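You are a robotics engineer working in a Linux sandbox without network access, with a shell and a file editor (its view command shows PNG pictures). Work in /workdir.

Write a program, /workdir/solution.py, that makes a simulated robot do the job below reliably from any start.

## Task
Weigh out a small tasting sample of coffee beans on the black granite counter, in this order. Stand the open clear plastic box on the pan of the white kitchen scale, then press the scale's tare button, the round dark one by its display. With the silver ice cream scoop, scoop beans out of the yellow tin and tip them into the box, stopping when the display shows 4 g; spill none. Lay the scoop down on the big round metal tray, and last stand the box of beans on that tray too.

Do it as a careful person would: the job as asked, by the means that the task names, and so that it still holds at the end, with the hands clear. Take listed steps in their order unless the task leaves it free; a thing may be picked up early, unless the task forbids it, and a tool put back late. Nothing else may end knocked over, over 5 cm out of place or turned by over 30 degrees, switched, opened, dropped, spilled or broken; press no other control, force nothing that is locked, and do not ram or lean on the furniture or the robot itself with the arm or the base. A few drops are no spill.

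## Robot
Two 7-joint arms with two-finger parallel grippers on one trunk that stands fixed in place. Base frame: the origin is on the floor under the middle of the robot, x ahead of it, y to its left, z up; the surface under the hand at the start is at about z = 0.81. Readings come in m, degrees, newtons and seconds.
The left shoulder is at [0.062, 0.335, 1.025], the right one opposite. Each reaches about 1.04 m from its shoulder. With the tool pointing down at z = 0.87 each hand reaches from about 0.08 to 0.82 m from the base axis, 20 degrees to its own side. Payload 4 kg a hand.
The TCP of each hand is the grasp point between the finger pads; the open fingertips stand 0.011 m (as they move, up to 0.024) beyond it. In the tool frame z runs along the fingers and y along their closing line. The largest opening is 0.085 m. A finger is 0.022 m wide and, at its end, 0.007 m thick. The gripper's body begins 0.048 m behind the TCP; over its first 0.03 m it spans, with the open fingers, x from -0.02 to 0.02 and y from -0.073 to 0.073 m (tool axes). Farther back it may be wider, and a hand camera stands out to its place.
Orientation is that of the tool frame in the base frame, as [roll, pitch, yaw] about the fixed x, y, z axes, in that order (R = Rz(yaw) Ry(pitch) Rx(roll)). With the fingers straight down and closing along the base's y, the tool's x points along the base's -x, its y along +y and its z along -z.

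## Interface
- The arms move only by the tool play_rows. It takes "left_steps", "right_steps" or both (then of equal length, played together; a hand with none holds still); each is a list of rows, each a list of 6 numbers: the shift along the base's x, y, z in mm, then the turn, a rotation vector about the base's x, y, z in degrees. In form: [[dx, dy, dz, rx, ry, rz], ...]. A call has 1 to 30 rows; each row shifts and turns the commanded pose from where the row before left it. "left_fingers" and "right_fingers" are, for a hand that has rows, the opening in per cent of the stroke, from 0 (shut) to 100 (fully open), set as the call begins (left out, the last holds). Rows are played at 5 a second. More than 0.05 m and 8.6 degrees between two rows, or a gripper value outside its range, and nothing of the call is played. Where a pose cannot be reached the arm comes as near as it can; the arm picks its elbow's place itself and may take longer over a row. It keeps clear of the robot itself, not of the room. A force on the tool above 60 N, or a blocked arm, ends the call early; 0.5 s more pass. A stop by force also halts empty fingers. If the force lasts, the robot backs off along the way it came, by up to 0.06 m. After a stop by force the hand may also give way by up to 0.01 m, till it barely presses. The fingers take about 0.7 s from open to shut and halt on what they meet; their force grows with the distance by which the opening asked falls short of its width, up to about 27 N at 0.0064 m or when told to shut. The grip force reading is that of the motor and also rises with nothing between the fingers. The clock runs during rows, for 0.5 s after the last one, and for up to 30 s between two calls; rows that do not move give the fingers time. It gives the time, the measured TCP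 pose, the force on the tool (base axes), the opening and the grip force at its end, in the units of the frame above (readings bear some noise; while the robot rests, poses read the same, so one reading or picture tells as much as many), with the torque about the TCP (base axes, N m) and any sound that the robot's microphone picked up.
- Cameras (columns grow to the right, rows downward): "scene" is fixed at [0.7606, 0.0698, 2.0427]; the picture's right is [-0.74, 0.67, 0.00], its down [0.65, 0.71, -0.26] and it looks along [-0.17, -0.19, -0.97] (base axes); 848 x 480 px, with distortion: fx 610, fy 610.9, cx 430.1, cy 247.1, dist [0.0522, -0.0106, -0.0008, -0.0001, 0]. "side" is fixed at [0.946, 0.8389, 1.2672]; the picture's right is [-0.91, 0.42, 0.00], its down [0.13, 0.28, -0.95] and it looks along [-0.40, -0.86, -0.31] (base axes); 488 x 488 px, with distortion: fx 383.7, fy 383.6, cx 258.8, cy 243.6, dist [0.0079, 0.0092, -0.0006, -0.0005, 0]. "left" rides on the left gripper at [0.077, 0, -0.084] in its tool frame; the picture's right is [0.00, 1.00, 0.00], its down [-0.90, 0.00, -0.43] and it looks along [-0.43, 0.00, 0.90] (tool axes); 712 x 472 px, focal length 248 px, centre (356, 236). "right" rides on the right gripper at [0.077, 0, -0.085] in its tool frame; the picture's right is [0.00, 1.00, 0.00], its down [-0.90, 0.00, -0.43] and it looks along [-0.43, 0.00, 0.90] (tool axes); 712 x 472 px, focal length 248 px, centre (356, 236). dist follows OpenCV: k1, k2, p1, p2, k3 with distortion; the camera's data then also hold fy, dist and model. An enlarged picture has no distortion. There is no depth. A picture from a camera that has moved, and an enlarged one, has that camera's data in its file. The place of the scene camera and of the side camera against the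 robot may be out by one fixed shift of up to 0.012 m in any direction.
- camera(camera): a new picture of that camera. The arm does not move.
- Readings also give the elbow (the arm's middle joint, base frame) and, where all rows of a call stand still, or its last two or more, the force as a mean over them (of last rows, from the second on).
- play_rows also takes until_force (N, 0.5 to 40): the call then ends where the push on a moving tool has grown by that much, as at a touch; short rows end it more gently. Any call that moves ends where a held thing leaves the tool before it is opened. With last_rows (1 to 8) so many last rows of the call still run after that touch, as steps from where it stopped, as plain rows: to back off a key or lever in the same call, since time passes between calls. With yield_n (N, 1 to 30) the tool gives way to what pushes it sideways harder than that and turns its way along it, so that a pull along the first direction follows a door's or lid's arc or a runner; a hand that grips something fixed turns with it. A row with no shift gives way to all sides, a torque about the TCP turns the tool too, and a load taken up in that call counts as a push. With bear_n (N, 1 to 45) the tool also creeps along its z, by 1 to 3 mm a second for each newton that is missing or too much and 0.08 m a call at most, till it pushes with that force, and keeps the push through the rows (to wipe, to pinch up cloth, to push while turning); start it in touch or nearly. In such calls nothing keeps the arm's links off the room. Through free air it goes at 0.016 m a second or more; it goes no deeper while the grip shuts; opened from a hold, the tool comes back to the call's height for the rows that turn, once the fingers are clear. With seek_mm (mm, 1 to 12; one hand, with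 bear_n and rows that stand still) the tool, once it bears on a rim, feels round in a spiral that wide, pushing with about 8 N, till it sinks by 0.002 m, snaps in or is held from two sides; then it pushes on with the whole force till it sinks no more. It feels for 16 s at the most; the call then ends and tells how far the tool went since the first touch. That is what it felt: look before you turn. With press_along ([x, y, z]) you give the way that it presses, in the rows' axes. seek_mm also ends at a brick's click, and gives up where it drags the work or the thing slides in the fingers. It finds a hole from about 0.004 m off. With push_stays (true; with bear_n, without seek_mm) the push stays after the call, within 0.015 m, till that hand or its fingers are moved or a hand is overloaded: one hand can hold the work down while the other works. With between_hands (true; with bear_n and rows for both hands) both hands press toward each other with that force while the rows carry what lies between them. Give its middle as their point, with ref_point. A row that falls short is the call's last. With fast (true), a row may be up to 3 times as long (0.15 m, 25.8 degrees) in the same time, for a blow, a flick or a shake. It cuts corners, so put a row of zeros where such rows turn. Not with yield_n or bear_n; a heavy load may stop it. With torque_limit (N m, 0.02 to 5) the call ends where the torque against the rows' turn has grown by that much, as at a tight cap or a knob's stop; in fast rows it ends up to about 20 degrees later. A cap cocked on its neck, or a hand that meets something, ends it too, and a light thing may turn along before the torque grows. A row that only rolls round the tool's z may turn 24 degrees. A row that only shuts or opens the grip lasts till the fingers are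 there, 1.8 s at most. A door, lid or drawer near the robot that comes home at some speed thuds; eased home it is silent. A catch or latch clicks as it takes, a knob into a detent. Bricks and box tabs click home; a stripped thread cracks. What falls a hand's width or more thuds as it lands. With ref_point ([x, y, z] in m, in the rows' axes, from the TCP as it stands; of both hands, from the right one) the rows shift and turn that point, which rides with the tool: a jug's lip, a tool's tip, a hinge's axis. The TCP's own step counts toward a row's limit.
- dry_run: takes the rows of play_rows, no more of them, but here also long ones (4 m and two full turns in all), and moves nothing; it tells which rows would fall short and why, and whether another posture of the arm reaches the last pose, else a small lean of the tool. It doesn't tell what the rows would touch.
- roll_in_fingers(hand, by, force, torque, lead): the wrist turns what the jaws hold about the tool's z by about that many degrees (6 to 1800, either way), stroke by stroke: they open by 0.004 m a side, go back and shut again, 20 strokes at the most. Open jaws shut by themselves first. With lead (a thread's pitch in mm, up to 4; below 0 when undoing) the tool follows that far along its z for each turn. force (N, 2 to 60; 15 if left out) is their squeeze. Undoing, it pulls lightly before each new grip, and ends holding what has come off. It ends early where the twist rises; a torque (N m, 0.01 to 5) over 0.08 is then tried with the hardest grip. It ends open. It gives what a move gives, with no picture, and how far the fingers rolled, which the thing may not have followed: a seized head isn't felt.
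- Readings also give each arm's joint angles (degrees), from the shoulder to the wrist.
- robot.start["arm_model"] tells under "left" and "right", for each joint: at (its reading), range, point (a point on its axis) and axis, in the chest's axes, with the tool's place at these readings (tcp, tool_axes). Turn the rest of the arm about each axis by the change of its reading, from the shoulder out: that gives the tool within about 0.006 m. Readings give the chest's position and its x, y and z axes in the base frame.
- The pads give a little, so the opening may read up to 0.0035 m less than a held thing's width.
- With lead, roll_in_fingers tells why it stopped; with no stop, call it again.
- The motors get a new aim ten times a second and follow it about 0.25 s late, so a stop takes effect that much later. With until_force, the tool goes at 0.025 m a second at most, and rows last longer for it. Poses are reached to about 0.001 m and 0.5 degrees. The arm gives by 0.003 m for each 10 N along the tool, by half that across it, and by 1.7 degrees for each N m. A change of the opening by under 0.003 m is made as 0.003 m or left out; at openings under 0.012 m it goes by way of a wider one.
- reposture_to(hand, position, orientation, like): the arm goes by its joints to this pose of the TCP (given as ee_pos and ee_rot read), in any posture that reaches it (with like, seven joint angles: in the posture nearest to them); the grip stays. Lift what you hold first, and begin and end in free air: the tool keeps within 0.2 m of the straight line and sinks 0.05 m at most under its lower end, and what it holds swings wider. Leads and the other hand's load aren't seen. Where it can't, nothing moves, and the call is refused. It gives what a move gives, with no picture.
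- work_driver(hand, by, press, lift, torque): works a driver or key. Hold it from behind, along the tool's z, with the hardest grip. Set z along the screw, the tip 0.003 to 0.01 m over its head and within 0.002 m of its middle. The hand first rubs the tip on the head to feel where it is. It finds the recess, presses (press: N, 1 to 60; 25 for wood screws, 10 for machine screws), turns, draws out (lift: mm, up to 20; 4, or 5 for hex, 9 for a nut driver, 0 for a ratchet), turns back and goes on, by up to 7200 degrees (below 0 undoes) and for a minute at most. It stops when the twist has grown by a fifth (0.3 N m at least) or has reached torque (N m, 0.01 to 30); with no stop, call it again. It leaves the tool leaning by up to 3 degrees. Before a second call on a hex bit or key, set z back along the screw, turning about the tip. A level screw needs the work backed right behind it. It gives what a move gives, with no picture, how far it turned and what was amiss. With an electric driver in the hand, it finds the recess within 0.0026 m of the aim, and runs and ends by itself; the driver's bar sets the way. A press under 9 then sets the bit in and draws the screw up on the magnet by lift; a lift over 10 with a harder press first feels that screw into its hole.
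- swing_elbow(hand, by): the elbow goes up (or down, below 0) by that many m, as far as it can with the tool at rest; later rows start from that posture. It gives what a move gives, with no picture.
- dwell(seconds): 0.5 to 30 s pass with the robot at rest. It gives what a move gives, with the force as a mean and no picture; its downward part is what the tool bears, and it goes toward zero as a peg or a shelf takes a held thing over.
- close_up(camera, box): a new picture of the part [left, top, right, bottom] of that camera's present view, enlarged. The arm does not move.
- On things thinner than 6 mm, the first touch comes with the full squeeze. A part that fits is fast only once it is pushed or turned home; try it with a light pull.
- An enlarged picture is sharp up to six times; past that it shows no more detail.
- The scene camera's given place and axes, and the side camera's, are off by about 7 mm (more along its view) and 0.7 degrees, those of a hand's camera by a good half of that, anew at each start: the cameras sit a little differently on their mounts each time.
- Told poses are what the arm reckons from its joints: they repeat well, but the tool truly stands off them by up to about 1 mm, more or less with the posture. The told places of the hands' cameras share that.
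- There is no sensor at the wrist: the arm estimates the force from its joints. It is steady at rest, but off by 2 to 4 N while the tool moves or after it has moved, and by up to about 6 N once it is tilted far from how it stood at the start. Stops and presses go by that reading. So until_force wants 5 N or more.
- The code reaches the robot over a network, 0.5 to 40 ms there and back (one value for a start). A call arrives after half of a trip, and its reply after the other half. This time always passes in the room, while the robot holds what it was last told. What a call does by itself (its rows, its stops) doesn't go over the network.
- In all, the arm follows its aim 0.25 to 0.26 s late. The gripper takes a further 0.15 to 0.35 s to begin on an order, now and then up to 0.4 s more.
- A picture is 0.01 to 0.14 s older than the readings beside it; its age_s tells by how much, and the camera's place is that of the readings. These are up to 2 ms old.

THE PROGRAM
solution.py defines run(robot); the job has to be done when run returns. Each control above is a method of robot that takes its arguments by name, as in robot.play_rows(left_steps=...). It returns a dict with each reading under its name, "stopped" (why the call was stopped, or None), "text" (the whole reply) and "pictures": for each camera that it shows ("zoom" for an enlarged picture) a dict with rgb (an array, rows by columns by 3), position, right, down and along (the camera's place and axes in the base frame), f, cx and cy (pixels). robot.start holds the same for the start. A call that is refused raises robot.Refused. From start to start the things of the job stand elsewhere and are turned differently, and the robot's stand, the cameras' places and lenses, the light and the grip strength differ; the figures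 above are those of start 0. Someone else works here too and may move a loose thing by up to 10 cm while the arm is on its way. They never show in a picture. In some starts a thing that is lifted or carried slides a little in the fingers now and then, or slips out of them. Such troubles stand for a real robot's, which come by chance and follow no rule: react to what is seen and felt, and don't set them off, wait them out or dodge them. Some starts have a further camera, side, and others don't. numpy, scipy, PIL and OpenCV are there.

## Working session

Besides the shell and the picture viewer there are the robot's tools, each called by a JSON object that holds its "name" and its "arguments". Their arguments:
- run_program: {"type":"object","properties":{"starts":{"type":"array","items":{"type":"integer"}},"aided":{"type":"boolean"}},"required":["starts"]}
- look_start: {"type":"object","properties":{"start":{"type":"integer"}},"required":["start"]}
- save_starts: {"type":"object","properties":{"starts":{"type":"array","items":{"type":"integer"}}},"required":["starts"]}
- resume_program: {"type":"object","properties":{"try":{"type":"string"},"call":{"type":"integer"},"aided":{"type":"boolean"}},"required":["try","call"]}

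Start 0 reads:
t: 0.0
left_ee_pos: [0.453, 0.0797, 1.085]
left_ee_rot: [180.0, 0.0, -180.0]
left_force: [0.0, 0.0, 0.0]
left_moment: [0.0, 0.0, 0.0]
left_width: 0.0851
left_gripper_force: 0.1
left_joint angles: [18.2, 22.9, -22.5, 72.3, 8.6, 86.3, 140.4]
left_elbow: [0.2151, 0.2849, 1.413]
right_ee_pos: [0.4339, -0.3276, 1.1039]
right_ee_rot: [-180.0, 0.1, 179.9]
right_force: [0.0, 0.0, 0.0]
right_moment: [0.0, 0.0, 0.0]
right_width: 0.0851
right_gripper_force: 0.1
right_joint angles: [120.6, -32.5, 83.2, 88.5, 32.4, 94.8, 144.4]
right_elbow: [0.1822, -0.514, 1.3829]
chest position: [-0.0, -0.0001, 1.0247]
chest axes: [[1.0, -0.0002, 0.0], [0.0002, 1.0, 0.0], [0.0, 0.0, 1.0]]
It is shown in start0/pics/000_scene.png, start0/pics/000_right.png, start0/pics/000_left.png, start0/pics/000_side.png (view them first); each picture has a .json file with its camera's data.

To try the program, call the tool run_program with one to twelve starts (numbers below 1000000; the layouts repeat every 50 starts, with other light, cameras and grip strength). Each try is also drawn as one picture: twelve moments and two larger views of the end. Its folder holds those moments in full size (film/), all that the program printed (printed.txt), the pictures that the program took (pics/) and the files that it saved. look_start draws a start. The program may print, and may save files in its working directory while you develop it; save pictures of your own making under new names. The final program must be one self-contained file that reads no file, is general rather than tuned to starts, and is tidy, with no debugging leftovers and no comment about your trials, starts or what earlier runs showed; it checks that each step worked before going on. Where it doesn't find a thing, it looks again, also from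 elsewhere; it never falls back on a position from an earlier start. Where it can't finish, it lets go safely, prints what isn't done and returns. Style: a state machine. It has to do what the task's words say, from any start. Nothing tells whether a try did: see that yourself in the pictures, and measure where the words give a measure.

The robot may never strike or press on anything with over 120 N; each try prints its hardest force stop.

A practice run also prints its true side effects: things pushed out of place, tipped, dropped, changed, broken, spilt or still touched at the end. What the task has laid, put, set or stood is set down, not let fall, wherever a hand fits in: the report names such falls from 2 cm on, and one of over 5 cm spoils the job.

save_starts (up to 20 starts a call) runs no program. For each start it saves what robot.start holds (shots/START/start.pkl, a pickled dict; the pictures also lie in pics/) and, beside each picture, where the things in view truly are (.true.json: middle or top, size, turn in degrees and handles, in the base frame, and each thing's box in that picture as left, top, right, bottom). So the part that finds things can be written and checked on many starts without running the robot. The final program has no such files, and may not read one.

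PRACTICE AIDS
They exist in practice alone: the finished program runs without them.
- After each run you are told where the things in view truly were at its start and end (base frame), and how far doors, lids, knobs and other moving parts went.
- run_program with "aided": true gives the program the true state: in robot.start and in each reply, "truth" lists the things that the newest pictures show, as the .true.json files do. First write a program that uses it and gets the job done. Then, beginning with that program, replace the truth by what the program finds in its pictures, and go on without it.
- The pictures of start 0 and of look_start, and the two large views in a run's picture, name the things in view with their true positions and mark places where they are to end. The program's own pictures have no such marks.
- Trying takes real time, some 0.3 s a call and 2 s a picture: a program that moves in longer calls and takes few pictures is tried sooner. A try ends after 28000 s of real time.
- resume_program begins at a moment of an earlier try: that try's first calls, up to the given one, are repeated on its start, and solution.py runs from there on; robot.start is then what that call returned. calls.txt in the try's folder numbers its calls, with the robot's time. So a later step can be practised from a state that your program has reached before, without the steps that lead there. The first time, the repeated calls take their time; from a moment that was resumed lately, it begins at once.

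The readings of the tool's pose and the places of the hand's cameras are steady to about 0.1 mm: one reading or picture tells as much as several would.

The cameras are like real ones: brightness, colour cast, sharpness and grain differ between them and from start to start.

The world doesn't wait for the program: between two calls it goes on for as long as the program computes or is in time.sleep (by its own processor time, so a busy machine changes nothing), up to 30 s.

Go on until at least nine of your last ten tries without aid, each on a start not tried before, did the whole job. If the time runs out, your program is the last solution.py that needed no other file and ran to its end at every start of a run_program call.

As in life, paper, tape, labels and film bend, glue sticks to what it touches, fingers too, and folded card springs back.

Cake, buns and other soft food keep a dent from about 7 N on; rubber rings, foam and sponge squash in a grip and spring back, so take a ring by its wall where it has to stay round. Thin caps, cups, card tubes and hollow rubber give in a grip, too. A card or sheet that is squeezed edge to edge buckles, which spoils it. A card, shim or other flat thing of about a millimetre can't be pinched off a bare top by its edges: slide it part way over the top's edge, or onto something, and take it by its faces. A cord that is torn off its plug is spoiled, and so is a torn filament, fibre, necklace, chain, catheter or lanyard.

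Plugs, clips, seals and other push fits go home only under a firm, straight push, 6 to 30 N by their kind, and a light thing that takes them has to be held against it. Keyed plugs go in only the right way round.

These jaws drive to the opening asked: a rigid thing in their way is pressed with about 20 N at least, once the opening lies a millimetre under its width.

```bash
cd /workdir; ls -laR . | head -50; for f in start0/pics/*.json; do echo $f; cat $f; echo; done; nproc; free -g; python3 -c "import numpy, scipy, cv2, PIL, sys; print(sys.version, numpy.__version__, scipy.__version__, cv2.__version__, PIL.__version__)"; pip list 2>/dev/null
```

```text
.:
total 16
drwxr-xr-x  4 agent agent 4096 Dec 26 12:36 .
drwxr-xr-x 22 root  root  4096 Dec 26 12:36 ..
drwxr-xr-x  2 agent agent 4096 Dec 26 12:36 pics
drwxr-xr-x  3 agent agent 4096 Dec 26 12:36 start0

./pics:
total 8
drwxr-xr-x 2 agent agent 4096 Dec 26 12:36 .
drwxr-xr-x 4 agent agent 4096 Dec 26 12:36 ..

./start0:
total 12
drwxr-xr-x 3 agent agent 4096 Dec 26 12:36 .
drwxr-xr-x 4 agent agent 4096 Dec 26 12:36 ..
drwxr-xr-x 2 agent agent 4096 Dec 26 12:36 pics

./start0/pics:
total 1952
drwxr-xr-x 2 agent agent   4096 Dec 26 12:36 .
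drwxr-xr-x 3 agent agent   4096 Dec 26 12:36 ..
-rw-r--r-- 1 agent agent    193 Jan  1  1970 000_left.json
-rw-r--r-- 1 agent agent 488967 Jan  1  1970 000_left.png
-rw-r--r-- 1 agent agent    196 Jan  1  1970 000_right.json
-rw-r--r-- 1 agent agent 485276 Jan  1  1970 000_right.png
-rw-r--r-- 1 agent agent    275 Jan  1  1970 000_scene.json
-rw-r--r-- 1 agent agent 647317 Jan  1  1970 000_scene.png
-rw-r--r-- 1 agent agent    275 Jan  1  1970 000_side.json
-rw-r--r-- 1 agent agent 341118 Jan  1  1970 000_side.png
start0/pics/000_left.json
{"position": [0.3763, 0.0783, 1.1696], "right": [0.0006, 1.0, 0.0009], "down": [0.9033, -0.0009, 0.429], "along": [0.429, 0.0006, -0.9033], "f": 248.4, "cx": 356.0, "cy": 236.0, "age_s": 0.033}
start0/pics/000_right.json
{"position": [0.3567, -0.3265, 1.1889], "right": [0.0011, 1.0, 0.0015], "down": [0.9026, -0.0016, 0.4304], "along": [0.4304, 0.0009, -0.9026], "f": 248.4, "cx": 356.0, "cy": 236.0, "age_s": 0.046}
start0/pics/000_scene.json
{"position": [0.7606, 0.0698, 2.0427], "right": [-0.7387, 0.674, 0.0], "down": [0.6514, 0.714, -0.2568], "along": [-0.1731, -0.1897, -0.9665], "f": 610.0, "cx": 430.1, "cy": 247.1, "fy": 610.9, "dist": [0.0522, -0.0106, -0.0008, -0.0001, 0], "model": "radial", "age_s": 0.07}
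start0/pics/000_side.json
{"position": [0.946, 0.8389, 1.2672], "right": [-0.9084, 0.418, 0.0], "down": [0.1299, 0.2824, -0.9505], "along": [-0.3973, -0.8634, -0.3108], "f": 383.7, "cx": 258.8, "cy": 243.6, "fy": 383.6, "dist": [0.0079, 0.0092, -0.0006, -0.0005, 0], "model": "radial", "age_s": 0.062}
2
               total        used        free      shared  buff/cache   available
Mem:               3           0           3           0           0           3
Swap:              0           0           0
3.13.15 (main, Aug  5 2026, 12:25:43) [GCC 15.3.0] 2.3.5 1.16.1 4.12.0 12.3.0
```

View /workdir/start0/pics/000_scene.png

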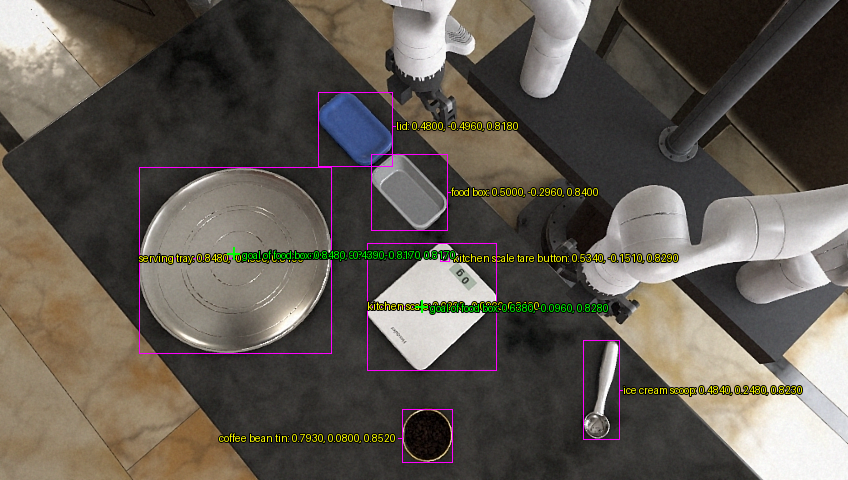

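View /workdir/start0/pics/000_right.png

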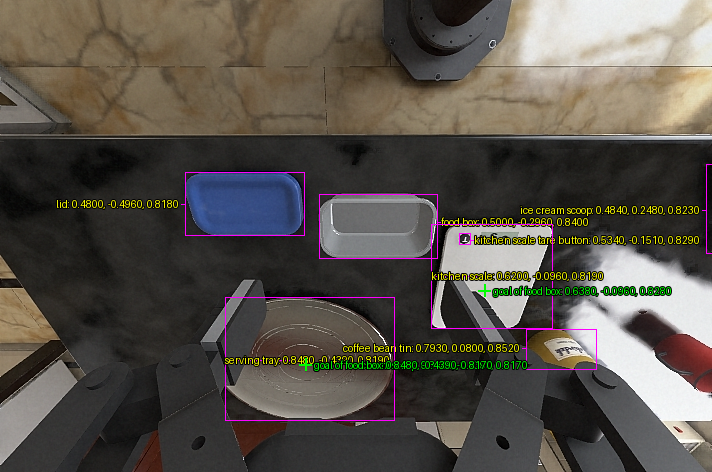

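View /workdir/start0/pics/000_left.png

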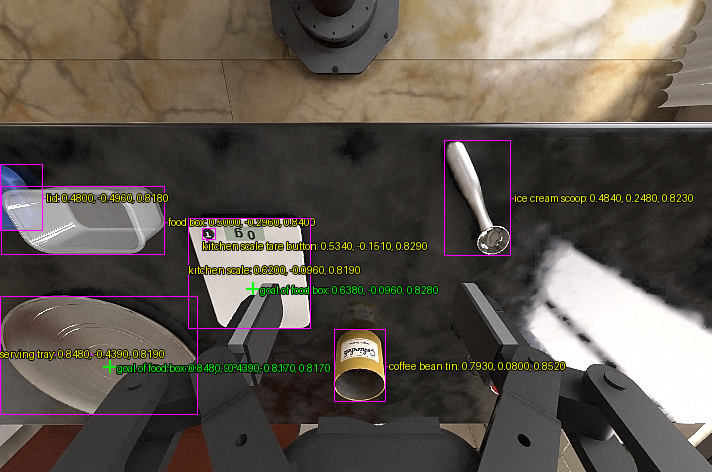

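View /workdir/start0/pics/000_side.png

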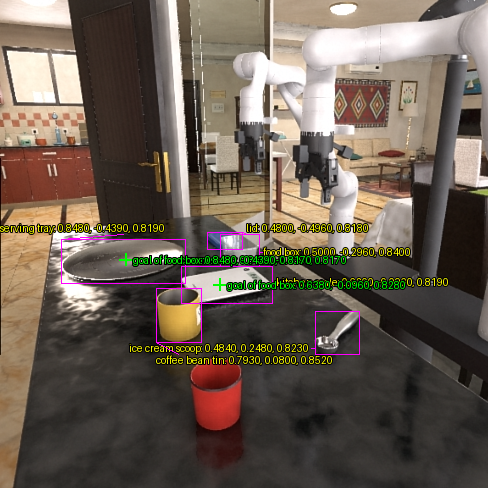

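{"name": "save_starts", "arguments": {"starts": [0,1,2,3,4,5,6,7,8,9,10,11,12,13,14,15,16,17,18,19]}}

```text
shots/0: start.pkl, pics/000_scene.true.json, pics/000_right.true.json, pics/000_left.true.json, pics/000_side.true.json
shots/1: start.pkl, pics/000_scene.true.json, pics/000_right.true.json, pics/000_left.true.json, pics/000_side.true.json
shots/2: start.pkl, pics/000_scene.true.json, pics/000_right.true.json, pics/000_left.true.json, pics/000_side.true.json
shots/3: start.pkl, pics/000_scene.true.json, pics/000_right.true.json, pics/000_left.true.json, pics/000_side.true.json
shots/4: start.pkl, pics/000_scene.true.json, pics/000_right.true.json, pics/000_left.true.json, pics/000_side.true.json
shots/5: start.pkl, pics/000_scene.true.json, pics/000_right.true.json, pics/000_left.true.json, pics/000_side.true.json
shots/6: start.pkl, pics/000_scene.true.json, pics/000_right.true.json, pics/000_left.true.json, pics/000_side.true.json
shots/7: start.pkl, pics/000_scene.true.json, pics/000_right.true.json, pics/000_left.true.json, pics/000_side.true.json
shots/8: start.pkl, pics/000_scene.true.json, pics/000_right.true.json, pics/000_left.true.json, pics/000_side.true.json
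shots/9: start.pkl, pics/000_scene.true.json, pics/000_right.true.json, pics/000_left.true.json, pics/000_side.true.json
shots/10: start.pkl, pics/000_scene.true.json, pics/000_right.true.json, pics/000_left.true.json, pics/000_side.true.json
shots/11: start.pkl, pics/000_scene.true.json, pics/000_right.true.json, pics/000_left.true.json, pics/000_side.true.json
shots/12: start.pkl, pics/000_scene.true.json, pics/000_right.true.json, pics/000_left.true.json, pics/000_side.true.json
shots/13: start.pkl, pics/000_scene.true.json, pics/000_right.true.json, pics/000_left.true.json, pics/000_side.true.json
shots/14: start.pkl, pics/000_scene.true.json, pics/000_right.true.json, pics/000_left.true.json, pics/000_side.true.json
shots/15: start.pkl, pics/000_scene.true.json, pics/000_right.true.json, pics/000_left.true.json, pics/000_side.true.json
shots/16: start.pkl, pics/000_scene.true.json, pics/000_right.true.json, pics/000_left.true.json, pics/000_side.true.json
shots/17: start.pkl, pics/000_scene.true.json, pics/000_right.true.json, pics/000_left.true.json, pics/000_side.true.json
shots/18: start.pkl, pics/000_scene.true.json, pics/000_right.true.json, pics/000_left.true.json, pics/000_side.true.json
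shots/19: start.pkl, pics/000_scene.true.json, pics/000_right.true.json, pics/000_left.true.json, pics/000_side.true.json
```

```bash
cd /workdir; ls -R shots/0; cat shots/0/pics/000_scene.true.json; echo; cat shots/0/pics/000_side.true.json; python3 -c "
import pickle
s=pickle.load(open('shots/0/start.pkl','rb'))
for k,v in s.items():
    if k=='pictures':
        for c,p in v.items(): print(c,{a:(b if a!='rgb' else b.shape) for a,b in p.items()})
    else: print(k,repr(v))
"
```

```text
shots/0:
pics
start.pkl

shots/0/pics:
000_left.json
000_left.png
000_left.true.json
000_right.json
000_right.png
000_right.true.json
000_scene.json
000_scene.png
000_scene.true.json
000_side.json
000_side.png
000_side.true.json
{"time_s": 0.0, "things": [{"name": "food box", "centre": [0.5, -0.296, 0.84], "size": [0.162, 0.09, 0.061], "yaw": -90.0, "tilt": 0, "foot_top_z": [0.81, 0.871], "box": [371, 154, 447, 230]}, {"name": "kitchen scale pan", "top": [0.638, -0.096, 0.828], "size": [0.146, 0.14], "yaw": -90.0}, {"name": "kitchen scale tare button", "centre": [0.534, -0.151, 0.829], "handles": [[0.534, -0.151, 0.831]], "moves": "slides", "axis": [0.0, 0.0, -1.0], "now": -0.0, "shut_open": [0.0, 0.002], "box": [440, 252, 449, 261]}, {"name": "ice cream scoop", "centre": [0.484, 0.248, 0.823], "size": [0.19, 0.048, 0.026], "yaw": 31.0, "tilt": 0, "foot_top_z": [0.81, 0.836], "handles": [[0.448, 0.226, 0.823]], "box": [583, 340, 619, 439]}, {"name": "coffee bean tin", "centre": [0.793, 0.08, 0.852], "size": [0.09, 0.09, 0.085], "yaw": -91.0, "tilt": 0, "foot_top_z": [0.81, 0.895], "box": [402, 409, 452, 462]}, {"name": "serving tray", "centre": [0.848, -0.439, 0.819], "size": [0.38, 0.38, 0.018], "yaw": 95.0, "tilt": 0, "foot_top_z": [0.81, 0.828], "box": [139, 167, 331, 353]}, {"name":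 "lid", "centre": [0.48, -0.496, 0.818], "size": [0.17, 0.098, 0.017], "yaw": -90.0, "tilt": 0, "foot_top_z": [0.81, 0.827], "box": [318, 92, 392, 166]}, {"name": "kitchen scale", "centre": [0.62, -0.096, 0.819], "size": [0.17, 0.22, 0.018], "yaw": -90.0, "tilt": 0, "foot_top_z": [0.81, 0.828], "box": [367, 243, 496, 370]}]}
{"time_s": 0.0, "things": [{"name": "food box", "centre": [0.5, -0.296, 0.84], "size": [0.162, 0.09, 0.061], "yaw": -90.0, "tilt": 0, "foot_top_z": [0.81, 0.871], "box": [220, 234, 259, 266]}, {"name": "kitchen scale pan", "top": [0.638, -0.096, 0.828], "size": [0.146, 0.14], "yaw": -90.0}, {"name": "kitchen scale tare button", "centre": [0.534, -0.151, 0.829], "handles": [[0.534, -0.151, 0.831]], "moves": "slides", "axis": [0.0, 0.0, -1.0], "now": -0.0, "shut_open": [0.0, 0.002]}, {"name": "ice cream scoop", "centre": [0.484, 0.248, 0.823], "size": [0.19, 0.048, 0.026], "yaw": 31.0, "tilt": 0, "foot_top_z": [0.81, 0.836], "handles": [[0.448, 0.226, 0.823]], "box": [315, 311, 359, 354]}, {"name": "coffee bean tin", "centre": [0.793, 0.08, 0.852], "size": [0.09, 0.09, 0.085], "yaw": -91.0, "tilt": 0, "foot_top_z": [0.81, 0.895], "box": [156, 288, 201, 342]}, {"name": "serving tray", "centre": [0.848, -0.439, 0.819], "size": [0.38, 0.38, 0.018], "yaw": 95.0, "tilt": 0, "foot_top_z": [0.81, 0.828], "box": [61, 239, 185, 283]}, {"name": "lid", "centre": [0.48, -0.496, 0.818], "size": [0.17, 0.098, 0.017], "yaw": -90.0, "tilt": 0, "foot_top_z": [0.81, 0.827], "box": [207, 232, 242, 249]}, {"name": "kitchen scale", "centre": [0.62, -0.096, 0.819], "size": [0.17, 0.22, 0.018], "yaw": -90.0, "tilt": 0, "foot_top_z": [0.81, 0.828], "box": [181, 266, 272, 303]}]}stopped None
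text 't: 0.0\nleft_ee_pos: [0.453, 0.0797, 1.085]\nleft_ee_rot: [180.0, 0.0, -180.0]\nleft_force: [0.0, 0.0, 0.0]\nleft_moment: [0.0, 0.0, 0.0]\nleft_width: 0.0851\nleft_gripper_force: 0.1\nleft_joint angles: [18.2, 22.9, -22.5, 72.3, 8.6, 86.3, 140.4]\nleft_elbow: [0.2151, 0.2849, 1.413]\nright_ee_pos: [0.4339, -0.3276, 1.1039]\nright_ee_rot: [-180.0, 0.1, 179.9]\nright_force: [0.0, 0.0, 0.0]\nright_moment: [0.0, 0.0, 0.0]\nright_width: 0.0851\nright_gripper_force: 0.1\nright_joint angles: [120.6, -32.5, 83.2, 88.5, 32.4, 94.8, 144.4]\nright_elbow: [0.1822, -0.514, 1.3829]\nchest position: [-0.0, -0.0001, 1.0247]\nchest axes: [[1.0, -0.0002, 0.0], [0.0002, 1.0, 0.0], [0.0, 0.0, 1.0]]'
t 0.0
left_ee_pos [0.453, 0.0797, 1.085]
left_ee_rot [180.0, 0.0, -180.0]
left_force [0.0, 0.0, 0.0]
left_moment [0.0, 0.0, 0.0]
left_width 0.0851
left_gripper_force 0.1
left_joint angles [18.2, 22.9, -22.5, 72.3, 8.6, 86.3, 140.4]
left_elbow [0.2151, 0.2849, 1.413]
right_ee_pos [0.4339, -0.3276, 1.1039]
right_ee_rot [-180.0, 0.1, 179.9]
right_force [0.0, 0.0, 0.0]
right_moment [0.0, 0.0, 0.0]
right_width 0.0851
right_gripper_force 0.1
right_joint angles [120.6, -32.5, 83.2, 88.5, 32.4, 94.8, 144.4]
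right_elbow [0.1822, -0.514, 1.3829]
chest position [-0.0, -0.0001, 1.0247]
chest axes [[1.0, -0.0002, 0.0], [0.0002, 1.0, 0.0], [0.0, 0.0, 1.0]]
scene {'position': array([0.7606, 0.0698, 2.0427]), 'right': array([-0.7387,  0.674 ,  0.    ]), 'down': array([ 0.6514,  0.714 , -0.2568]), 'along': array([-0.1731, -0.1897, -0.9665]), 'f': 610.0, 'cx': 430.1, 'cy': 247.1, 'fy': 610.9, 'dist': array([ 0.0522, -0.0106, -0.0008, -0.0001,  0.    ]), 'model': 'radial', 'age_s': 0.07, 'rgb': (480, 848, 3)}
right {'position': array([ 0.3567, -0.3265,  1.1889]), 'right': array([0.0011, 1.    , 0.0015]), 'down': array([ 0.9026, -0.0016,  0.4304]), 'along': array([ 4.304e-01,  9.000e-04, -9.026e-01]), 'f': 248.4, 'cx': 356.0, 'cy': 236.0, 'age_s': 0.046, 'rgb': (472, 712, 3)}
left {'position': array([0.3763, 0.0783, 1.1696]), 'right': array([6.e-04, 1.e+00, 9.e-04]), 'down': array([ 9.033e-01, -9.000e-04,  4.290e-01]), 'along': array([ 4.290e-01,  6.000e-04, -9.033e-01]), 'f': 248.4, 'cx': 356.0, 'cy': 236.0, 'age_s': 0.033, 'rgb': (472, 712, 3)}
side {'position': array([0.946 , 0.8389, 1.2672]), 'right': array([-0.9084,  0.418 ,  0.    ]), 'down': array([ 0.1299,  0.2824, -0.9505]), 'along': array([-0.3973, -0.8634, -0.3108]), 'f': 383.7, 'cx': 258.8, 'cy': 243.6, 'fy': 383.6, 'dist': array([ 0.0079,  0.0092, -0.0006, -0.0005,  0.    ]), 'model': 'radial', 'age_s': 0.062, 'rgb': (488, 488, 3)}
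arm_model {'left': {'at': [18.23, 22.92, -22.46, 72.34, 8.58, 86.34, 140.41], 'range': [[-175.0, 175.0], [-126.0, 126.0], [-175.0, 175.0], [2.0, 145.0], [-175.0, 175.0], [-117.0, 117.0], [-175.0, 175.0]], 'point': [[0.06, 0.33, -0.1284], [0.0617, 0.3351, 0.0], [0.1415, 0.3155, 0.1938], [0.2154, 0.285, 0.3885], [0.3716, 0.1475, 0.3762], [0.4529, 0.0799, 0.3695], [0.4529, 0.0798, 0.202]], 'axis': [[0.0, 0.0, -1.0], [0.3128, 0.9498, 0.0], [0.3699, -0.1218, 0.921], [0.6232, 0.7677, -0.1488], [0.7688, -0.6364, -0.0635], [0.6377, 0.7703, 0.0001], [0.0004, -0.0002, -1.0]], 'slides': [False, False, False, False, False, False, False], 'tcp': [0.4529, 0.0797, 0.06], 'tool_axes': [[-1.0, 0.0004, -0.0004], [0.0004, 1.0, -0.0002], [0.0004, -0.0002, -1.0]]}, 'right': {'at': [120.64, -32.51, 83.25, 88.46, 32.42, 94.8, 144.42], 'range': [[-175.0, 175.0], [-126.0, 126.0], [-175.0, 175.0], [2.0, 145.0], [-175.0, 175.0], [-117.0, 117.0], [-175.0, 175.0]], 'point': [[0.06, -0.33, -0.1284], [0.0646, -0.3273, 0.0], [0.1277, -0.4213, 0.1774], [0.182, -0.5143, 0.3582], [0.3476, -0.3895, 0.3795], [0.4334, -0.328, 0.3886], [0.4337, -0.3278, 0.2212]], 'axis': [[0.0, 0.0, 1.0], [-0.8604, -0.5097, 0.0], [-0.2739, 0.4624, -0.8433], [-0.528, 0.6606, 0.5337], [-0.8109, -0.5788, -0.0858], [-0.5809, 0.814, -0.0006], [-0.0021, -0.0008, 1.0]], 'slides': [False, False, False, False, False, False, False], 'tcp': [0.434, -0.3276, 0.0791], 'tool_axes': [[-1.0, 0.0011, -0.0021], [0.0011, 1.0, 0.0008], [0.0021, 0.0008, -1.0]]}}
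```

{"name": "save_starts", "arguments": {"starts": [20,21,22,23,24,25,26,27,28,29]}}

```text
shots/20: start.pkl, pics/000_scene.true.json, pics/000_right.true.json, pics/000_left.true.json, pics/000_side.true.json
shots/21: start.pkl, pics/000_scene.true.json, pics/000_right.true.json, pics/000_left.true.json, pics/000_side.true.json
shots/22: start.pkl, pics/000_scene.true.json, pics/000_right.true.json, pics/000_left.true.json, pics/000_side.true.json
shots/23: start.pkl, pics/000_scene.true.json, pics/000_right.true.json, pics/000_left.true.json, pics/000_side.true.json
shots/24: start.pkl, pics/000_scene.true.json, pics/000_right.true.json, pics/000_left.true.json, pics/000_side.true.json
shots/25: start.pkl, pics/000_scene.true.json, pics/000_right.true.json, pics/000_left.true.json, pics/000_side.true.json
shots/26: start.pkl, pics/000_scene.true.json, pics/000_right.true.json, pics/000_left.true.json, pics/000_side.true.json
shots/27: start.pkl, pics/000_scene.true.json, pics/000_right.true.json, pics/000_left.true.json, pics/000_side.true.json
shots/28: start.pkl, pics/000_scene.true.json, pics/000_right.true.json, pics/000_left.true.json, pics/000_side.true.json
shots/29: start.pkl, pics/000_scene.true.json, pics/000_right.true.json, pics/000_left.true.json, pics/000_side.true.json
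```

```bash
cd /workdir; mkdir -p dev; cat > dev/summ.py <<'E'
import json,pickle,glob,sys,numpy as np
for s in range(30):
    try: st=pickle.load(open(f'shots/{s}/start.pkl','rb'))
    except: continue
    T={}
    for f in glob.glob(f'shots/{s}/pics/*.true.json'):
        for t in json.load(open(f))['things']: T[t['name']]=t
    print('==',s,st['left_ee_pos'],st['right_ee_pos'],st['chest position'],list(st['pictures']), st['pictures']['scene']['position'],st['pictures']['scene']['rgb'].shape,st['pictures']['scene']['f'],st['pictures']['left']['f'],st['pictures']['left']['rgb'].shape)
    for n in sorted(T):
        t=T[n]
        print('   ',n,t.get('centre',t.get('top')),t.get('size'),t.get('yaw'),t.get('handles',''))
E
python3 dev/summ.py | head -130
```

```text
== 0 [0.453, 0.0797, 1.085] [0.4339, -0.3276, 1.1039] [-0.0, -0.0001, 1.0247] ['scene', 'right', 'left', 'side'] [0.7606 0.0698 2.0427] (480, 848, 3) 610.0 248.4 (472, 712, 3)
    coffee bean tin [0.793, 0.08, 0.852] [0.09, 0.09, 0.085] -91.0 
    food box [0.5, -0.296, 0.84] [0.162, 0.09, 0.061] -90.0 
    ice cream scoop [0.484, 0.248, 0.823] [0.19, 0.048, 0.026] 31.0 [[0.448, 0.226, 0.823]]
    kitchen scale [0.62, -0.096, 0.819] [0.17, 0.22, 0.018] -90.0 
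    kitchen scale pan [0.638, -0.096, 0.828] [0.146, 0.14] -90.0 
    kitchen scale tare button [0.534, -0.151, 0.829] None None [[0.534, -0.151, 0.831]]
    lid [0.48, -0.496, 0.818] [0.17, 0.098, 0.017] -90.0 
    serving tray [0.848, -0.439, 0.819] [0.38, 0.38, 0.018] 95.0 
== 1 [0.4161, 0.1961, 1.1211] [0.4451, -0.1149, 1.1162] [-0.0001, -0.0001, 1.0248] ['scene', 'right', 'left', 'side'] [1.0561 0.1649 1.968 ] (480, 848, 3) 608.1 248.4 (472, 712, 3)
    coffee bean tin [0.813, 0.205, 0.852] [0.09, 0.09, 0.085] 34.0 
    food box [0.5, -0.056, 0.84] [0.162, 0.09, 0.061] -90.0 
    ice cream scoop [0.483, 0.375, 0.823] [0.19, 0.048, 0.026] 133.0 [[0.512, 0.344, 0.823]]
    kitchen scale [0.62, 0.144, 0.819] [0.17, 0.22, 0.018] -90.0 
    kitchen scale pan [0.638, 0.144, 0.828] [0.146, 0.14] -90.0 
    kitchen scale tare button [0.534, 0.089, 0.829] None None [[0.534, 0.089, 0.831]]
    lid [0.48, -0.256, 0.818] [0.17, 0.098, 0.017] -90.0 
    serving tray [0.829, -0.202, 0.819] [0.38, 0.38, 0.018] 161.0 
== 2 [0.4763, 0.2608, 1.0805] [0.4277, -0.1684, 1.0661] [0.0001, 0.0, 1.0249] ['scene', 'right', 'left', 'side'] [0.698  0.4345 2.2276] (480, 848, 3) 411.7 248.4 (472, 712, 3)
    coffee bean tin [0.422, 0.34, 0.852] [0.09, 0.09, 0.085] 48.0 
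    food box [0.415, -0.095, 0.84] [0.162, 0.09, 0.061] -13.0 
    ice cream scoop [0.612, 0.672, 0.823] [0.19, 0.048, 0.026] 83.0 [[0.607, 0.63, 0.823]]
    kitchen scale [0.57, 0.11, 0.819] [0.17, 0.22, 0.018] -90.0 
    kitchen scale pan [0.588, 0.11, 0.828] [0.146, 0.14] -90.0 
    kitchen scale tare button [0.484, 0.055, 0.829] None None [[0.484, 0.055, 0.831]]
    lid [0.43, -0.29, 0.818] [0.17, 0.098, 0.017] -90.0 
    serving tray [0.84, -0.396, 0.819] [0.38, 0.38, 0.018] -115.0 
== 3 [0.4379, 0.14, 1.0652] [0.4231, -0.1806, 1.1238] [-0.0001, -0.0001, 1.0249] ['scene', 'right', 'left', 'side'] [0.7626 0.3618 2.0591] (480, 848, 3) 511.2 248.4 (472, 712, 3)
    coffee bean tin [0.507, 0.388, 0.852] [0.09, 0.09, 0.085] 51.0 
    food box [0.41, -0.152, 0.84] [0.162, 0.09, 0.061] -42.0 
    ice cream scoop [0.673, 0.379, 0.823] [0.19, 0.048, 0.026] 127.0 [[0.699, 0.345, 0.823]]
    kitchen scale [0.649, 0.0, 0.819] [0.17, 0.22, 0.018] -90.0 
    kitchen scale pan [0.667, 0.0, 0.828] [0.146, 0.14] -90.0 
    kitchen scale tare button [0.563, -0.055, 0.829] None None [[0.563, -0.055, 0.831]]
    lid [0.509, -0.4, 0.818] [0.17, 0.098, 0.017] -90.0 
    serving tray [0.876, -0.364, 0.819] [0.38, 0.38, 0.018] -80.0 
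== 4 [0.3713, 0.2707, 1.1391] [0.4463, -0.108, 1.1273] [0.0001, 0.0, 1.0248] ['scene', 'right', 'left', 'side'] [0.832  0.029  2.1531] (480, 848, 3) 467.6 248.4 (472, 712, 3)
    coffee bean tin [0.595, 0.353, 0.852] [0.09, 0.09, 0.085] 162.0 
    food box [0.396, -0.012, 0.84] [0.162, 0.09, 0.061] -154.0 
    ice cream scoop [0.453, 0.555, 0.823] [0.19, 0.048, 0.026] -123.0 [[0.476, 0.591, 0.823]]
    kitchen scale [0.57, 0.196, 0.819] [0.17, 0.22, 0.018] -90.0 
    kitchen scale pan [0.588, 0.196, 0.828] [0.146, 0.14] -90.0 
    kitchen scale tare button [0.484, 0.141, 0.829] None None [[0.484, 0.141, 0.831]]
    lid [0.43, -0.204, 0.818] [0.17, 0.098, 0.017] -90.0 
    serving tray [0.779, -0.291, 0.819] [0.38, 0.38, 0.018] 112.0 
== 5 [0.4836, 0.2477, 1.0462] [0.4402, -0.1338, 1.0927] [-0.0001, -0.0, 1.0248] ['scene', 'right', 'left', 'side'] [0.7998 0.07   2.1436] (480, 848, 3) 487.5 248.4 (472, 712, 3)
    coffee bean tin [0.491, 0.303, 0.852] [0.09, 0.09, 0.085] -100.0 
    food box [0.478, -0.076, 0.84] [0.162, 0.09, 0.061] -9.0 
    ice cream scoop [0.429, 0.535, 0.823] [0.19, 0.048, 0.026] 93.0 [[0.431, 0.492, 0.823]]
    kitchen scale [0.57, 0.113, 0.819] [0.17, 0.22, 0.018] -90.0 
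    kitchen scale pan [0.588, 0.113, 0.828] [0.146, 0.14] -90.0 
    kitchen scale tare button [0.484, 0.058, 0.829] None None [[0.484, 0.058, 0.831]]
    lid [0.43, -0.287, 0.818] [0.17, 0.098, 0.017] -90.0 
    serving tray [0.856, -0.252, 0.819] [0.38, 0.38, 0.018] 168.0 
== 6 [0.4595, 0.0109, 1.1564] [0.41, -0.3571, 1.1016] [-0.0, 0.0, 1.0248] ['scene', 'right', 'left', 'side'] [ 0.7187 -0.157   2.095 ] (480, 848, 3) 635.0 248.4 (472, 712, 3)
    coffee bean tin [0.381, 0.218, 0.852] [0.09, 0.09, 0.085] -52.0 
    food box [0.45, -0.235, 0.84] [0.162, 0.09, 0.061] 179.0 
    ice cream scoop [0.607, 0.199, 0.823] [0.19, 0.048, 0.026] -35.0 [[0.572, 0.223, 0.823]]
    kitchen scale [0.57, -0.066, 0.819] [0.17, 0.22, 0.018] -90.0 
    kitchen scale pan [0.588, -0.066, 0.828] [0.146, 0.14] -90.0 
    kitchen scale tare button [0.484, -0.121, 0.829] None None [[0.484, -0.121, 0.831]]
    lid [0.43, -0.466, 0.818] [0.17, 0.098, 0.017] -90.0 
    serving tray [0.812, -0.577, 0.819] [0.38, 0.38, 0.018] 92.0 
== 7 [0.4318, 0.1588, 1.1423] [0.3539, -0.1278, 1.1484] [-0.0001, -0.0002, 1.0247] ['scene', 'right', 'left', 'side'] [ 0.5089 -0.298   2.0751] (480, 848, 3) 650.2 248.4 (472, 712, 3)
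    coffee bean tin [0.904, 0.313, 0.852] [0.09, 0.09, 0.085] -92.0 
    food box [0.415, -0.045, 0.84] [0.162, 0.09, 0.061] 12.0 
    ice cream scoop [0.531, 0.305, 0.823] [0.19, 0.048, 0.026] -175.0 [[0.573, 0.309, 0.823]]
    kitchen scale [0.676, 0.1, 0.819] [0.17, 0.22, 0.018] -90.0 
    kitchen scale pan [0.694, 0.1, 0.828] [0.146, 0.14] -90.0 
    kitchen scale tare button [0.59, 0.045, 0.829] None None [[0.59, 0.045, 0.831]]
    lid [0.536, -0.3, 0.818] [0.17, 0.098, 0.017] -90.0 
    serving tray [0.877, -0.344, 0.819] [0.38, 0.38, 0.018] -80.0 
== 8 [0.539, 0.0697, 1.0704] [0.3738, -0.2682, 1.1536] [0.0001, -0.0001, 1.0248] ['scene', 'right', 'left', 'side'] [0.8447 0.1341 2.0457] (480, 848, 3) 581.1 248.4 (472, 712, 3)
    coffee bean tin [0.63, 0.286, 0.852] [0.09, 0.09, 0.085] 33.0 
    enamel mug [0.75, 0.285, 0.848] [0.11, 0.08, 0.075] -90.0 
    food box [0.457, -0.311, 0.84] [0.162, 0.09, 0.061] -167.0 
    ice cream scoop [0.411, 0.283, 0.823] [0.19, 0.048, 0.026] 26.0 [[0.373, 0.265, 0.823]]
    kitchen scale [0.57, -0.15, 0.819] [0.17, 0.22, 0.018] -90.0 
    kitchen scale pan [0.588, -0.15, 0.828] [0.146, 0.14] -90.0 
    kitchen scale tare button [0.484, -0.205, 0.829] None None [[0.484, -0.205, 0.831]]
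    lid [0.43, -0.55, 0.818] [0.17, 0.098, 0.017] -90.0 
    serving tray [0.779, -0.526, 0.819] [0.38, 0.38, 0.018] -81.0 
== 9 [0.4013, 0.2246, 1.1555] [0.3667, -0.0843, 1.1422] [-0.0001, -0.0001, 1.0248] ['scene', 'right', 'left', 'side'] [0.4829 0.2863 2.1682] (480, 848, 3) 342.1 248.4 (472, 712, 3)
    coffee bean tin [0.617, 0.451, 0.852] [0.09, 0.09, 0.085] 84.0 
    food box [0.375, -0.045, 0.84] [0.162, 0.09, 0.061] 94.0 
    ice cream scoop [0.505, 0.596, 0.823] [0.19, 0.048, 0.026] 87.0 [[0.503, 0.553, 0.823]]
    kitchen scale [0.57, 0.127, 0.819] [0.17, 0.22, 0.018] -90.0 
    kitchen scale pan [0.588, 0.127, 0.828] [0.146, 0.14] -90.0 
    kitchen scale tare button [0.484, 0.072, 0.829] None None [[0.484, 0.072, 0.831]]
    lid [0.43, -0.273, 0.818] [0.17, 0.098, 0.017] -90.0 
    serving tray [0.768, -0.237, 0.819] [0.38, 0.38, 0.018] 147.0 
== 10 [0.4867, 0.2416, 1.0594] [0.4082, -0.2126, 1.1119] [0.0, -0.0001, 1.0247] ['scene', 'right', 'left', 'side'] [0.9599 0.107  2.0663] (480, 848, 3) 583.7 248.4 (472, 712, 3)
    coffee bean tin [0.702, 0.349, 0.852] [0.09, 0.09, 0.085] 129.0 
    enamel mug [0.75, 0.503, 0.848] [0.11, 0.08, 0.075] -90.0 
    food box [0.402, -0.107, 0.84] [0.162, 0.09, 0.061] -25.0 
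    ice cream scoop [0.382, 0.364, 0.823] [0.19, 0.048, 0.026] -99.0 [[0.389, 0.406, 0.823]]
    kitchen scale [0.57, 0.068, 0.819] [0.17, 0.22, 0.018] -90.0 
    kitchen scale pan [0.588, 0.068, 0.828] [0.146, 0.14] -90.0 
    kitchen scale tare button [0.484, 0.013, 0.829] None None [[0.484, 0.013, 0.831]]
    lid [0.43, -0.332, 0.818] [0.17, 0.098, 0.017] -90.0 
    serving tray [0.852, -0.299, 0.819] [0.38, 0.38, 0.018] 74.0 
== 11 [0.4447, 0.1172, 1.0696] [0.4158, -0.1964, 1.1189] [0.0, -0.0001, 1.0248] ['scene', 'right', 'left', 'side'] [0.7654 0.1202 2.1506] (480, 848, 3) 457.9 248.4 (472, 712, 3)
    coffee bean tin [0.872, 0.146, 0.852] [0.09, 0.09, 0.085] 119.0 
    food box [0.457, -0.226, 0.84] [0.162, 0.09, 0.061] -11.0 
    ice cream scoop [0.686, 0.522, 0.823] [0.19, 0.048, 0.026] -39.0 [[0.653, 0.548, 0.823]]
    kitchen scale [0.684, 0.0, 0.819] [0.17, 0.22, 0.018] -90.0 
    kitchen scale pan [0.702, 0.0, 0.828] [0.146, 0.14] -90.0 
    kitchen scale tare button [0.598, -0.055, 0.829] None None [[0.598, -0.055, 0.831]]
    lid [0.544, -0.4, 0.818] [0.17, 0.098, 0.017] -90.0 
    serving tray [0.903, -0.339, 0.819] [0.38, 0.38, 0.018] -180.0 
== 12 [0.4452, 0.1161, 1.0731] [0.4585, -0.3967, 1.0797] [-0.0, 0.0, 1.0248] ['scene', 'right', 'left', 'side'] [0.6254 0.049  2.1008] (480, 848, 3) 456.8 248.4 (472, 712, 3)
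    coffee bean tin [0.79, 0.212, 0.852] [0.09, 0.09, 0.085] -102.0 
    food box [0.395, -0.289, 0.84] [0.162, 0.09, 0.061] -3.0 
    ice cream scoop [0.413, 0.245, 0.823] [0.19, 0.048, 0.026] -123.0 [[0.436, 0.281, 0.823]]
    kitchen scale [0.57, -0.042, 0.819] [0.17, 0.22, 0.018] -90.0 
    kitchen scale pan [0.588, -0.042, 0.828] [0.146, 0.14] -90.0 
    kitchen scale tare button [0.484, -0.097, 0.829] None None [[0.484, -0.097, 0.831]]
    lid [0.43, -0.442, 0.818] [0.17, 0.098, 0.017] -90.0 
    serving tray [0.791, -0.445, 0.819] [0.38, 0.38, 0.018] -157.0 
== 13 [0.4355, 0.148, 1.1024] [0.4322, -0.1564, 1.1329] [0.0002, -0.0001, 1.0247] ['scene', 'right', 'left', 'side'] [0.4158 0.1855 2.0177] (480, 848, 3) 443.4 248.4 (472, 712, 3)
    coffee bean tin [0.459, 0.279, 0.852] [0.09, 0.09, 0.085] 180.0 
    food box [0.498, -0.069, 0.84] [0.162, 0.09, 0.061] 177.0 
    ice cream scoop [0.709, 0.317, 0.823] [0.19, 0.048, 0.026] 21.0 [[0.669, 0.302, 0.823]]
    kitchen scale [0.62, 0.094, 0.819] [0.17, 0.22, 0.018] -90.0 
    kitchen scale pan [0.638, 0.094, 0.828] [0.146, 0.14] -90.0 
    kitchen scale tare button [0.534, 0.039, 0.829] None None [[0.534, 0.039, 0.831]]
    lid [0.48, -0.306, 0.818] [0.17, 0.098, 0.017] -90.0 
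    serving tray [0.875, -0.297, 0.819] [0.38, 0.38, 0.018] 44.0 
== 14 [0.436, 0.1474, 1.0734] [0.4603, -0.2887, 1.0722] [-0.0001, -0.0001, 1.0247] ['scene', 'right', 'left', 'side'] [ 0.8277 -0.3648  2.2086] (480, 848, 3) 327.9 248.4 (472, 712, 3)
    coffee bean tin [0.476, 0.23, 0.852] [0.09, 0.09, 0.085] 3.0 
```

```bash
cd /workdir; cat > dev/mont.py <<'E'
import sys,cv2,numpy as np
def mont(files,cols,w,out,labels=None):
    ims=[]
    for i,f in enumerate(files):
        im=cv2.imread(f) if isinstance(f,str) else f
        h=int(round(im.shape[0]*w/im.shape[1]))
        im=cv2.resize(im,(w,h),interpolation=cv2.INTER_AREA if w<im.shape[1] else cv2.INTER_CUBIC)
        lab=labels[i] if labels else (f[-28:] if isinstance(f,str) else str(i))
        cv2.putText(im,lab,(4,14),cv2.FONT_HERSHEY_SIMPLEX,0.45,(0,255,255),1)
        ims.append(im)
    H=max(i.shape[0] for i in ims)
    ims=[cv2.copyMakeBorder(i,0,H-i.shape[0],0,0,cv2.BORDER_CONSTANT) for i in ims]
    while len(ims)%cols: ims.append(np.zeros_like(ims[0]))
    cv2.imwrite(out,np.vstack([np.hstack(ims[i:i+cols]) for i in range(0,len(ims),cols)]))
if __name__=='__main__':
    mont(sys.argv[4:],int(sys.argv[2]),int(sys.argv[3]),sys.argv[1])
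E
python3 dev/mont.py /tmp/m1.png 3 640 $(for i in $(seq 1 12); do echo shots/$i/pics/000_scene.png; done)
python3 dev/mont.py /tmp/m2.png 3 640 $(for i in $(seq 13 24); do echo shots/$i/pics/000_scene.png; done)
python3 - <<'E'
import json,pickle,glob,numpy as np
rows={}
for s in range(30):
    T={}
    for f in glob.glob(f'shots/{s}/pics/*.true.json'):
        for t in json.load(open(f))['things']: T[t['name']]=t
    def g(n):
        t=T.get(n)
        return '%6.3f %6.3f %5.0f'%(t['centre'][0],t['centre'][1],t['yaw']) if t else ' '*19
    print('%2d'%s,'| box',g('food box'),'| sc',g('kitchen scale'),'| tin',g('coffee bean tin'),'| sp',g('ice cream scoop'),'| tray',g('serving tray')[:13], T['kitchen scale']['foot_top_z'][0], set(T)-{'food box','kitchen scale','coffee bean tin','ice cream scoop','serving tray','lid','kitchen scale pan','kitchen scale tare button'} or '')
E
```

```text
 0 | box  0.500 -0.296   -90 | sc  0.620 -0.096   -90 | tin  0.793  0.080   -91 | sp  0.484  0.248    31 | tray  0.848 -0.439 0.81 
 1 | box  0.500 -0.056   -90 | sc  0.620  0.144   -90 | tin  0.813  0.205    34 | sp  0.483  0.375   133 | tray  0.829 -0.202 0.81 
 2 | box  0.415 -0.095   -13 | sc  0.570  0.110   -90 | tin  0.422  0.340    48 | sp  0.612  0.672    83 | tray  0.840 -0.396 0.81 
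 3 | box  0.410 -0.152   -42 | sc  0.649  0.000   -90 | tin  0.507  0.388    51 | sp  0.673  0.379   127 | tray  0.876 -0.364 0.81 
 4 | box  0.396 -0.012  -154 | sc  0.570  0.196   -90 | tin  0.595  0.353   162 | sp  0.453  0.555  -123 | tray  0.779 -0.291 0.81 
 5 | box  0.478 -0.076    -9 | sc  0.570  0.113   -90 | tin  0.491  0.303  -100 | sp  0.429  0.535    93 | tray  0.856 -0.252 0.81 
 6 | box  0.450 -0.235   179 | sc  0.570 -0.066   -90 | tin  0.381  0.218   -52 | sp  0.607  0.199   -35 | tray  0.812 -0.577 0.81 
 7 | box  0.415 -0.045    12 | sc  0.676  0.100   -90 | tin  0.904  0.313   -92 | sp  0.531  0.305  -175 | tray  0.877 -0.344 0.81 
 8 | box  0.457 -0.311  -167 | sc  0.570 -0.150   -90 | tin  0.630  0.286    33 | sp  0.411  0.283    26 | tray  0.779 -0.526 0.81 {'enamel mug'}
 9 | box  0.375 -0.045    94 | sc  0.570  0.127   -90 | tin  0.617  0.451    84 | sp  0.505  0.596    87 | tray  0.768 -0.237 0.81 
10 | box  0.402 -0.107   -25 | sc  0.570  0.068   -90 | tin  0.702  0.349   129 | sp  0.382  0.364   -99 | tray  0.852 -0.299 0.81 {'enamel mug'}
11 | box  0.457 -0.226   -11 | sc  0.684  0.000   -90 | tin  0.872  0.146   119 | sp  0.686  0.522   -39 | tray  0.903 -0.339 0.81 
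12 | box  0.395 -0.289    -3 | sc  0.570 -0.042   -90 | tin  0.790  0.212  -102 | sp  0.413  0.245  -123 | tray  0.791 -0.445 0.81 
13 | box  0.498 -0.069   177 | sc  0.620  0.094   -90 | tin  0.459  0.279   180 | sp  0.709  0.317    21 | tray  0.875 -0.297 0.81 
14 | box  0.412 -0.170   -14 | sc  0.570  0.001   -90 | tin  0.476  0.230     3 | sp  0.504  0.475  -156 | tray  0.805 -0.533 0.81 
15 | box  0.403 -0.162    -1 | sc  0.531  0.000   -90 | tin  0.663  0.305   102 | sp  0.402  0.372   102 | tray  0.811 -0.509 0.81 
16 | box  0.467 -0.347   153 | sc  0.620 -0.143   -90 | tin  0.458  0.040    23 | sp  0.651  0.386   144 | tray  0.849 -0.540 0.81 
17 | box  0.395 -0.242   136 | sc  0.570 -0.045   -90 | tin  0.470  0.189   -74 | sp  0.453  0.508   -91 | tray  0.777 -0.508 0.81 
18 | box  0.413  0.045     7 | sc  0.570  0.211   -90 | tin  0.547  0.367    13 | sp  0.434  0.654  -170 | tray  0.740 -0.314 0.81 
19 | box  0.905  0.054  -178 | sc  0.770 -0.100    90 | tin  0.721 -0.281  -147 | sp  0.746 -0.406     5 | tray  0.582  0.459 0.81 
20 | box  0.487 -0.316  -101 | sc  0.570 -0.125   -90 | tin  0.730  0.055   -15 | sp  0.475  0.078    38 | tray  0.820 -0.600 0.81 
21 | box  0.516 -0.074    76 | sc  0.710  0.000   -90 | tin  0.876  0.244   163 | sp  0.631  0.571    96 | tray  0.882 -0.403 0.81 
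22 | box  0.386 -0.313  -101 | sc  0.570 -0.143   -90 | tin  0.760 -0.056     6 | sp  0.590  0.344   -25 | tray  0.781 -0.551 0.81 
23 | box  0.482 -0.022   -79 | sc  0.570  0.179   -90 | tin  0.429  0.536   -21 | sp  0.709  0.381  -165 | tray  0.793 -0.220 0.81 
24 | box  0.416 -0.038    33 | sc  0.570  0.153   -90 | tin  0.588  0.331  -176 | sp  0.453  0.466   -95 | tray  0.834 -0.393 0.81 
25 | box  0.609 -0.248    40 | sc  0.766 -0.050   -90 | tin  0.559  0.157   158 | sp  0.616  0.501    29 | tray  0.926 -0.380 0.81 
26 | box  0.395  0.000   179 | sc  0.570  0.180   -90 | tin  0.770  0.466  -167 | sp  0.446  0.562  -115 | tray  0.790 -0.240 0.81 
27 | box  0.548 -0.173    21 | sc  0.688  0.000   -90 | tin  0.459  0.251  -140 | sp  0.464  0.431   -85 | tray  0.848 -0.330 0.81 
28 | box  0.395 -0.264    85 | sc  0.570 -0.139   -90 | tin  0.721  0.107  -125 | sp  0.420  0.242   119 | tray  0.763 -0.474 0.81 {'enamel mug'}
29 | box  0.450 -0.401   -90 | sc  0.570 -0.201   -90 | tin  0.747 -0.031   118 | sp  0.473  0.193  -128 | tray  0.827 -0.613 0.81 
```

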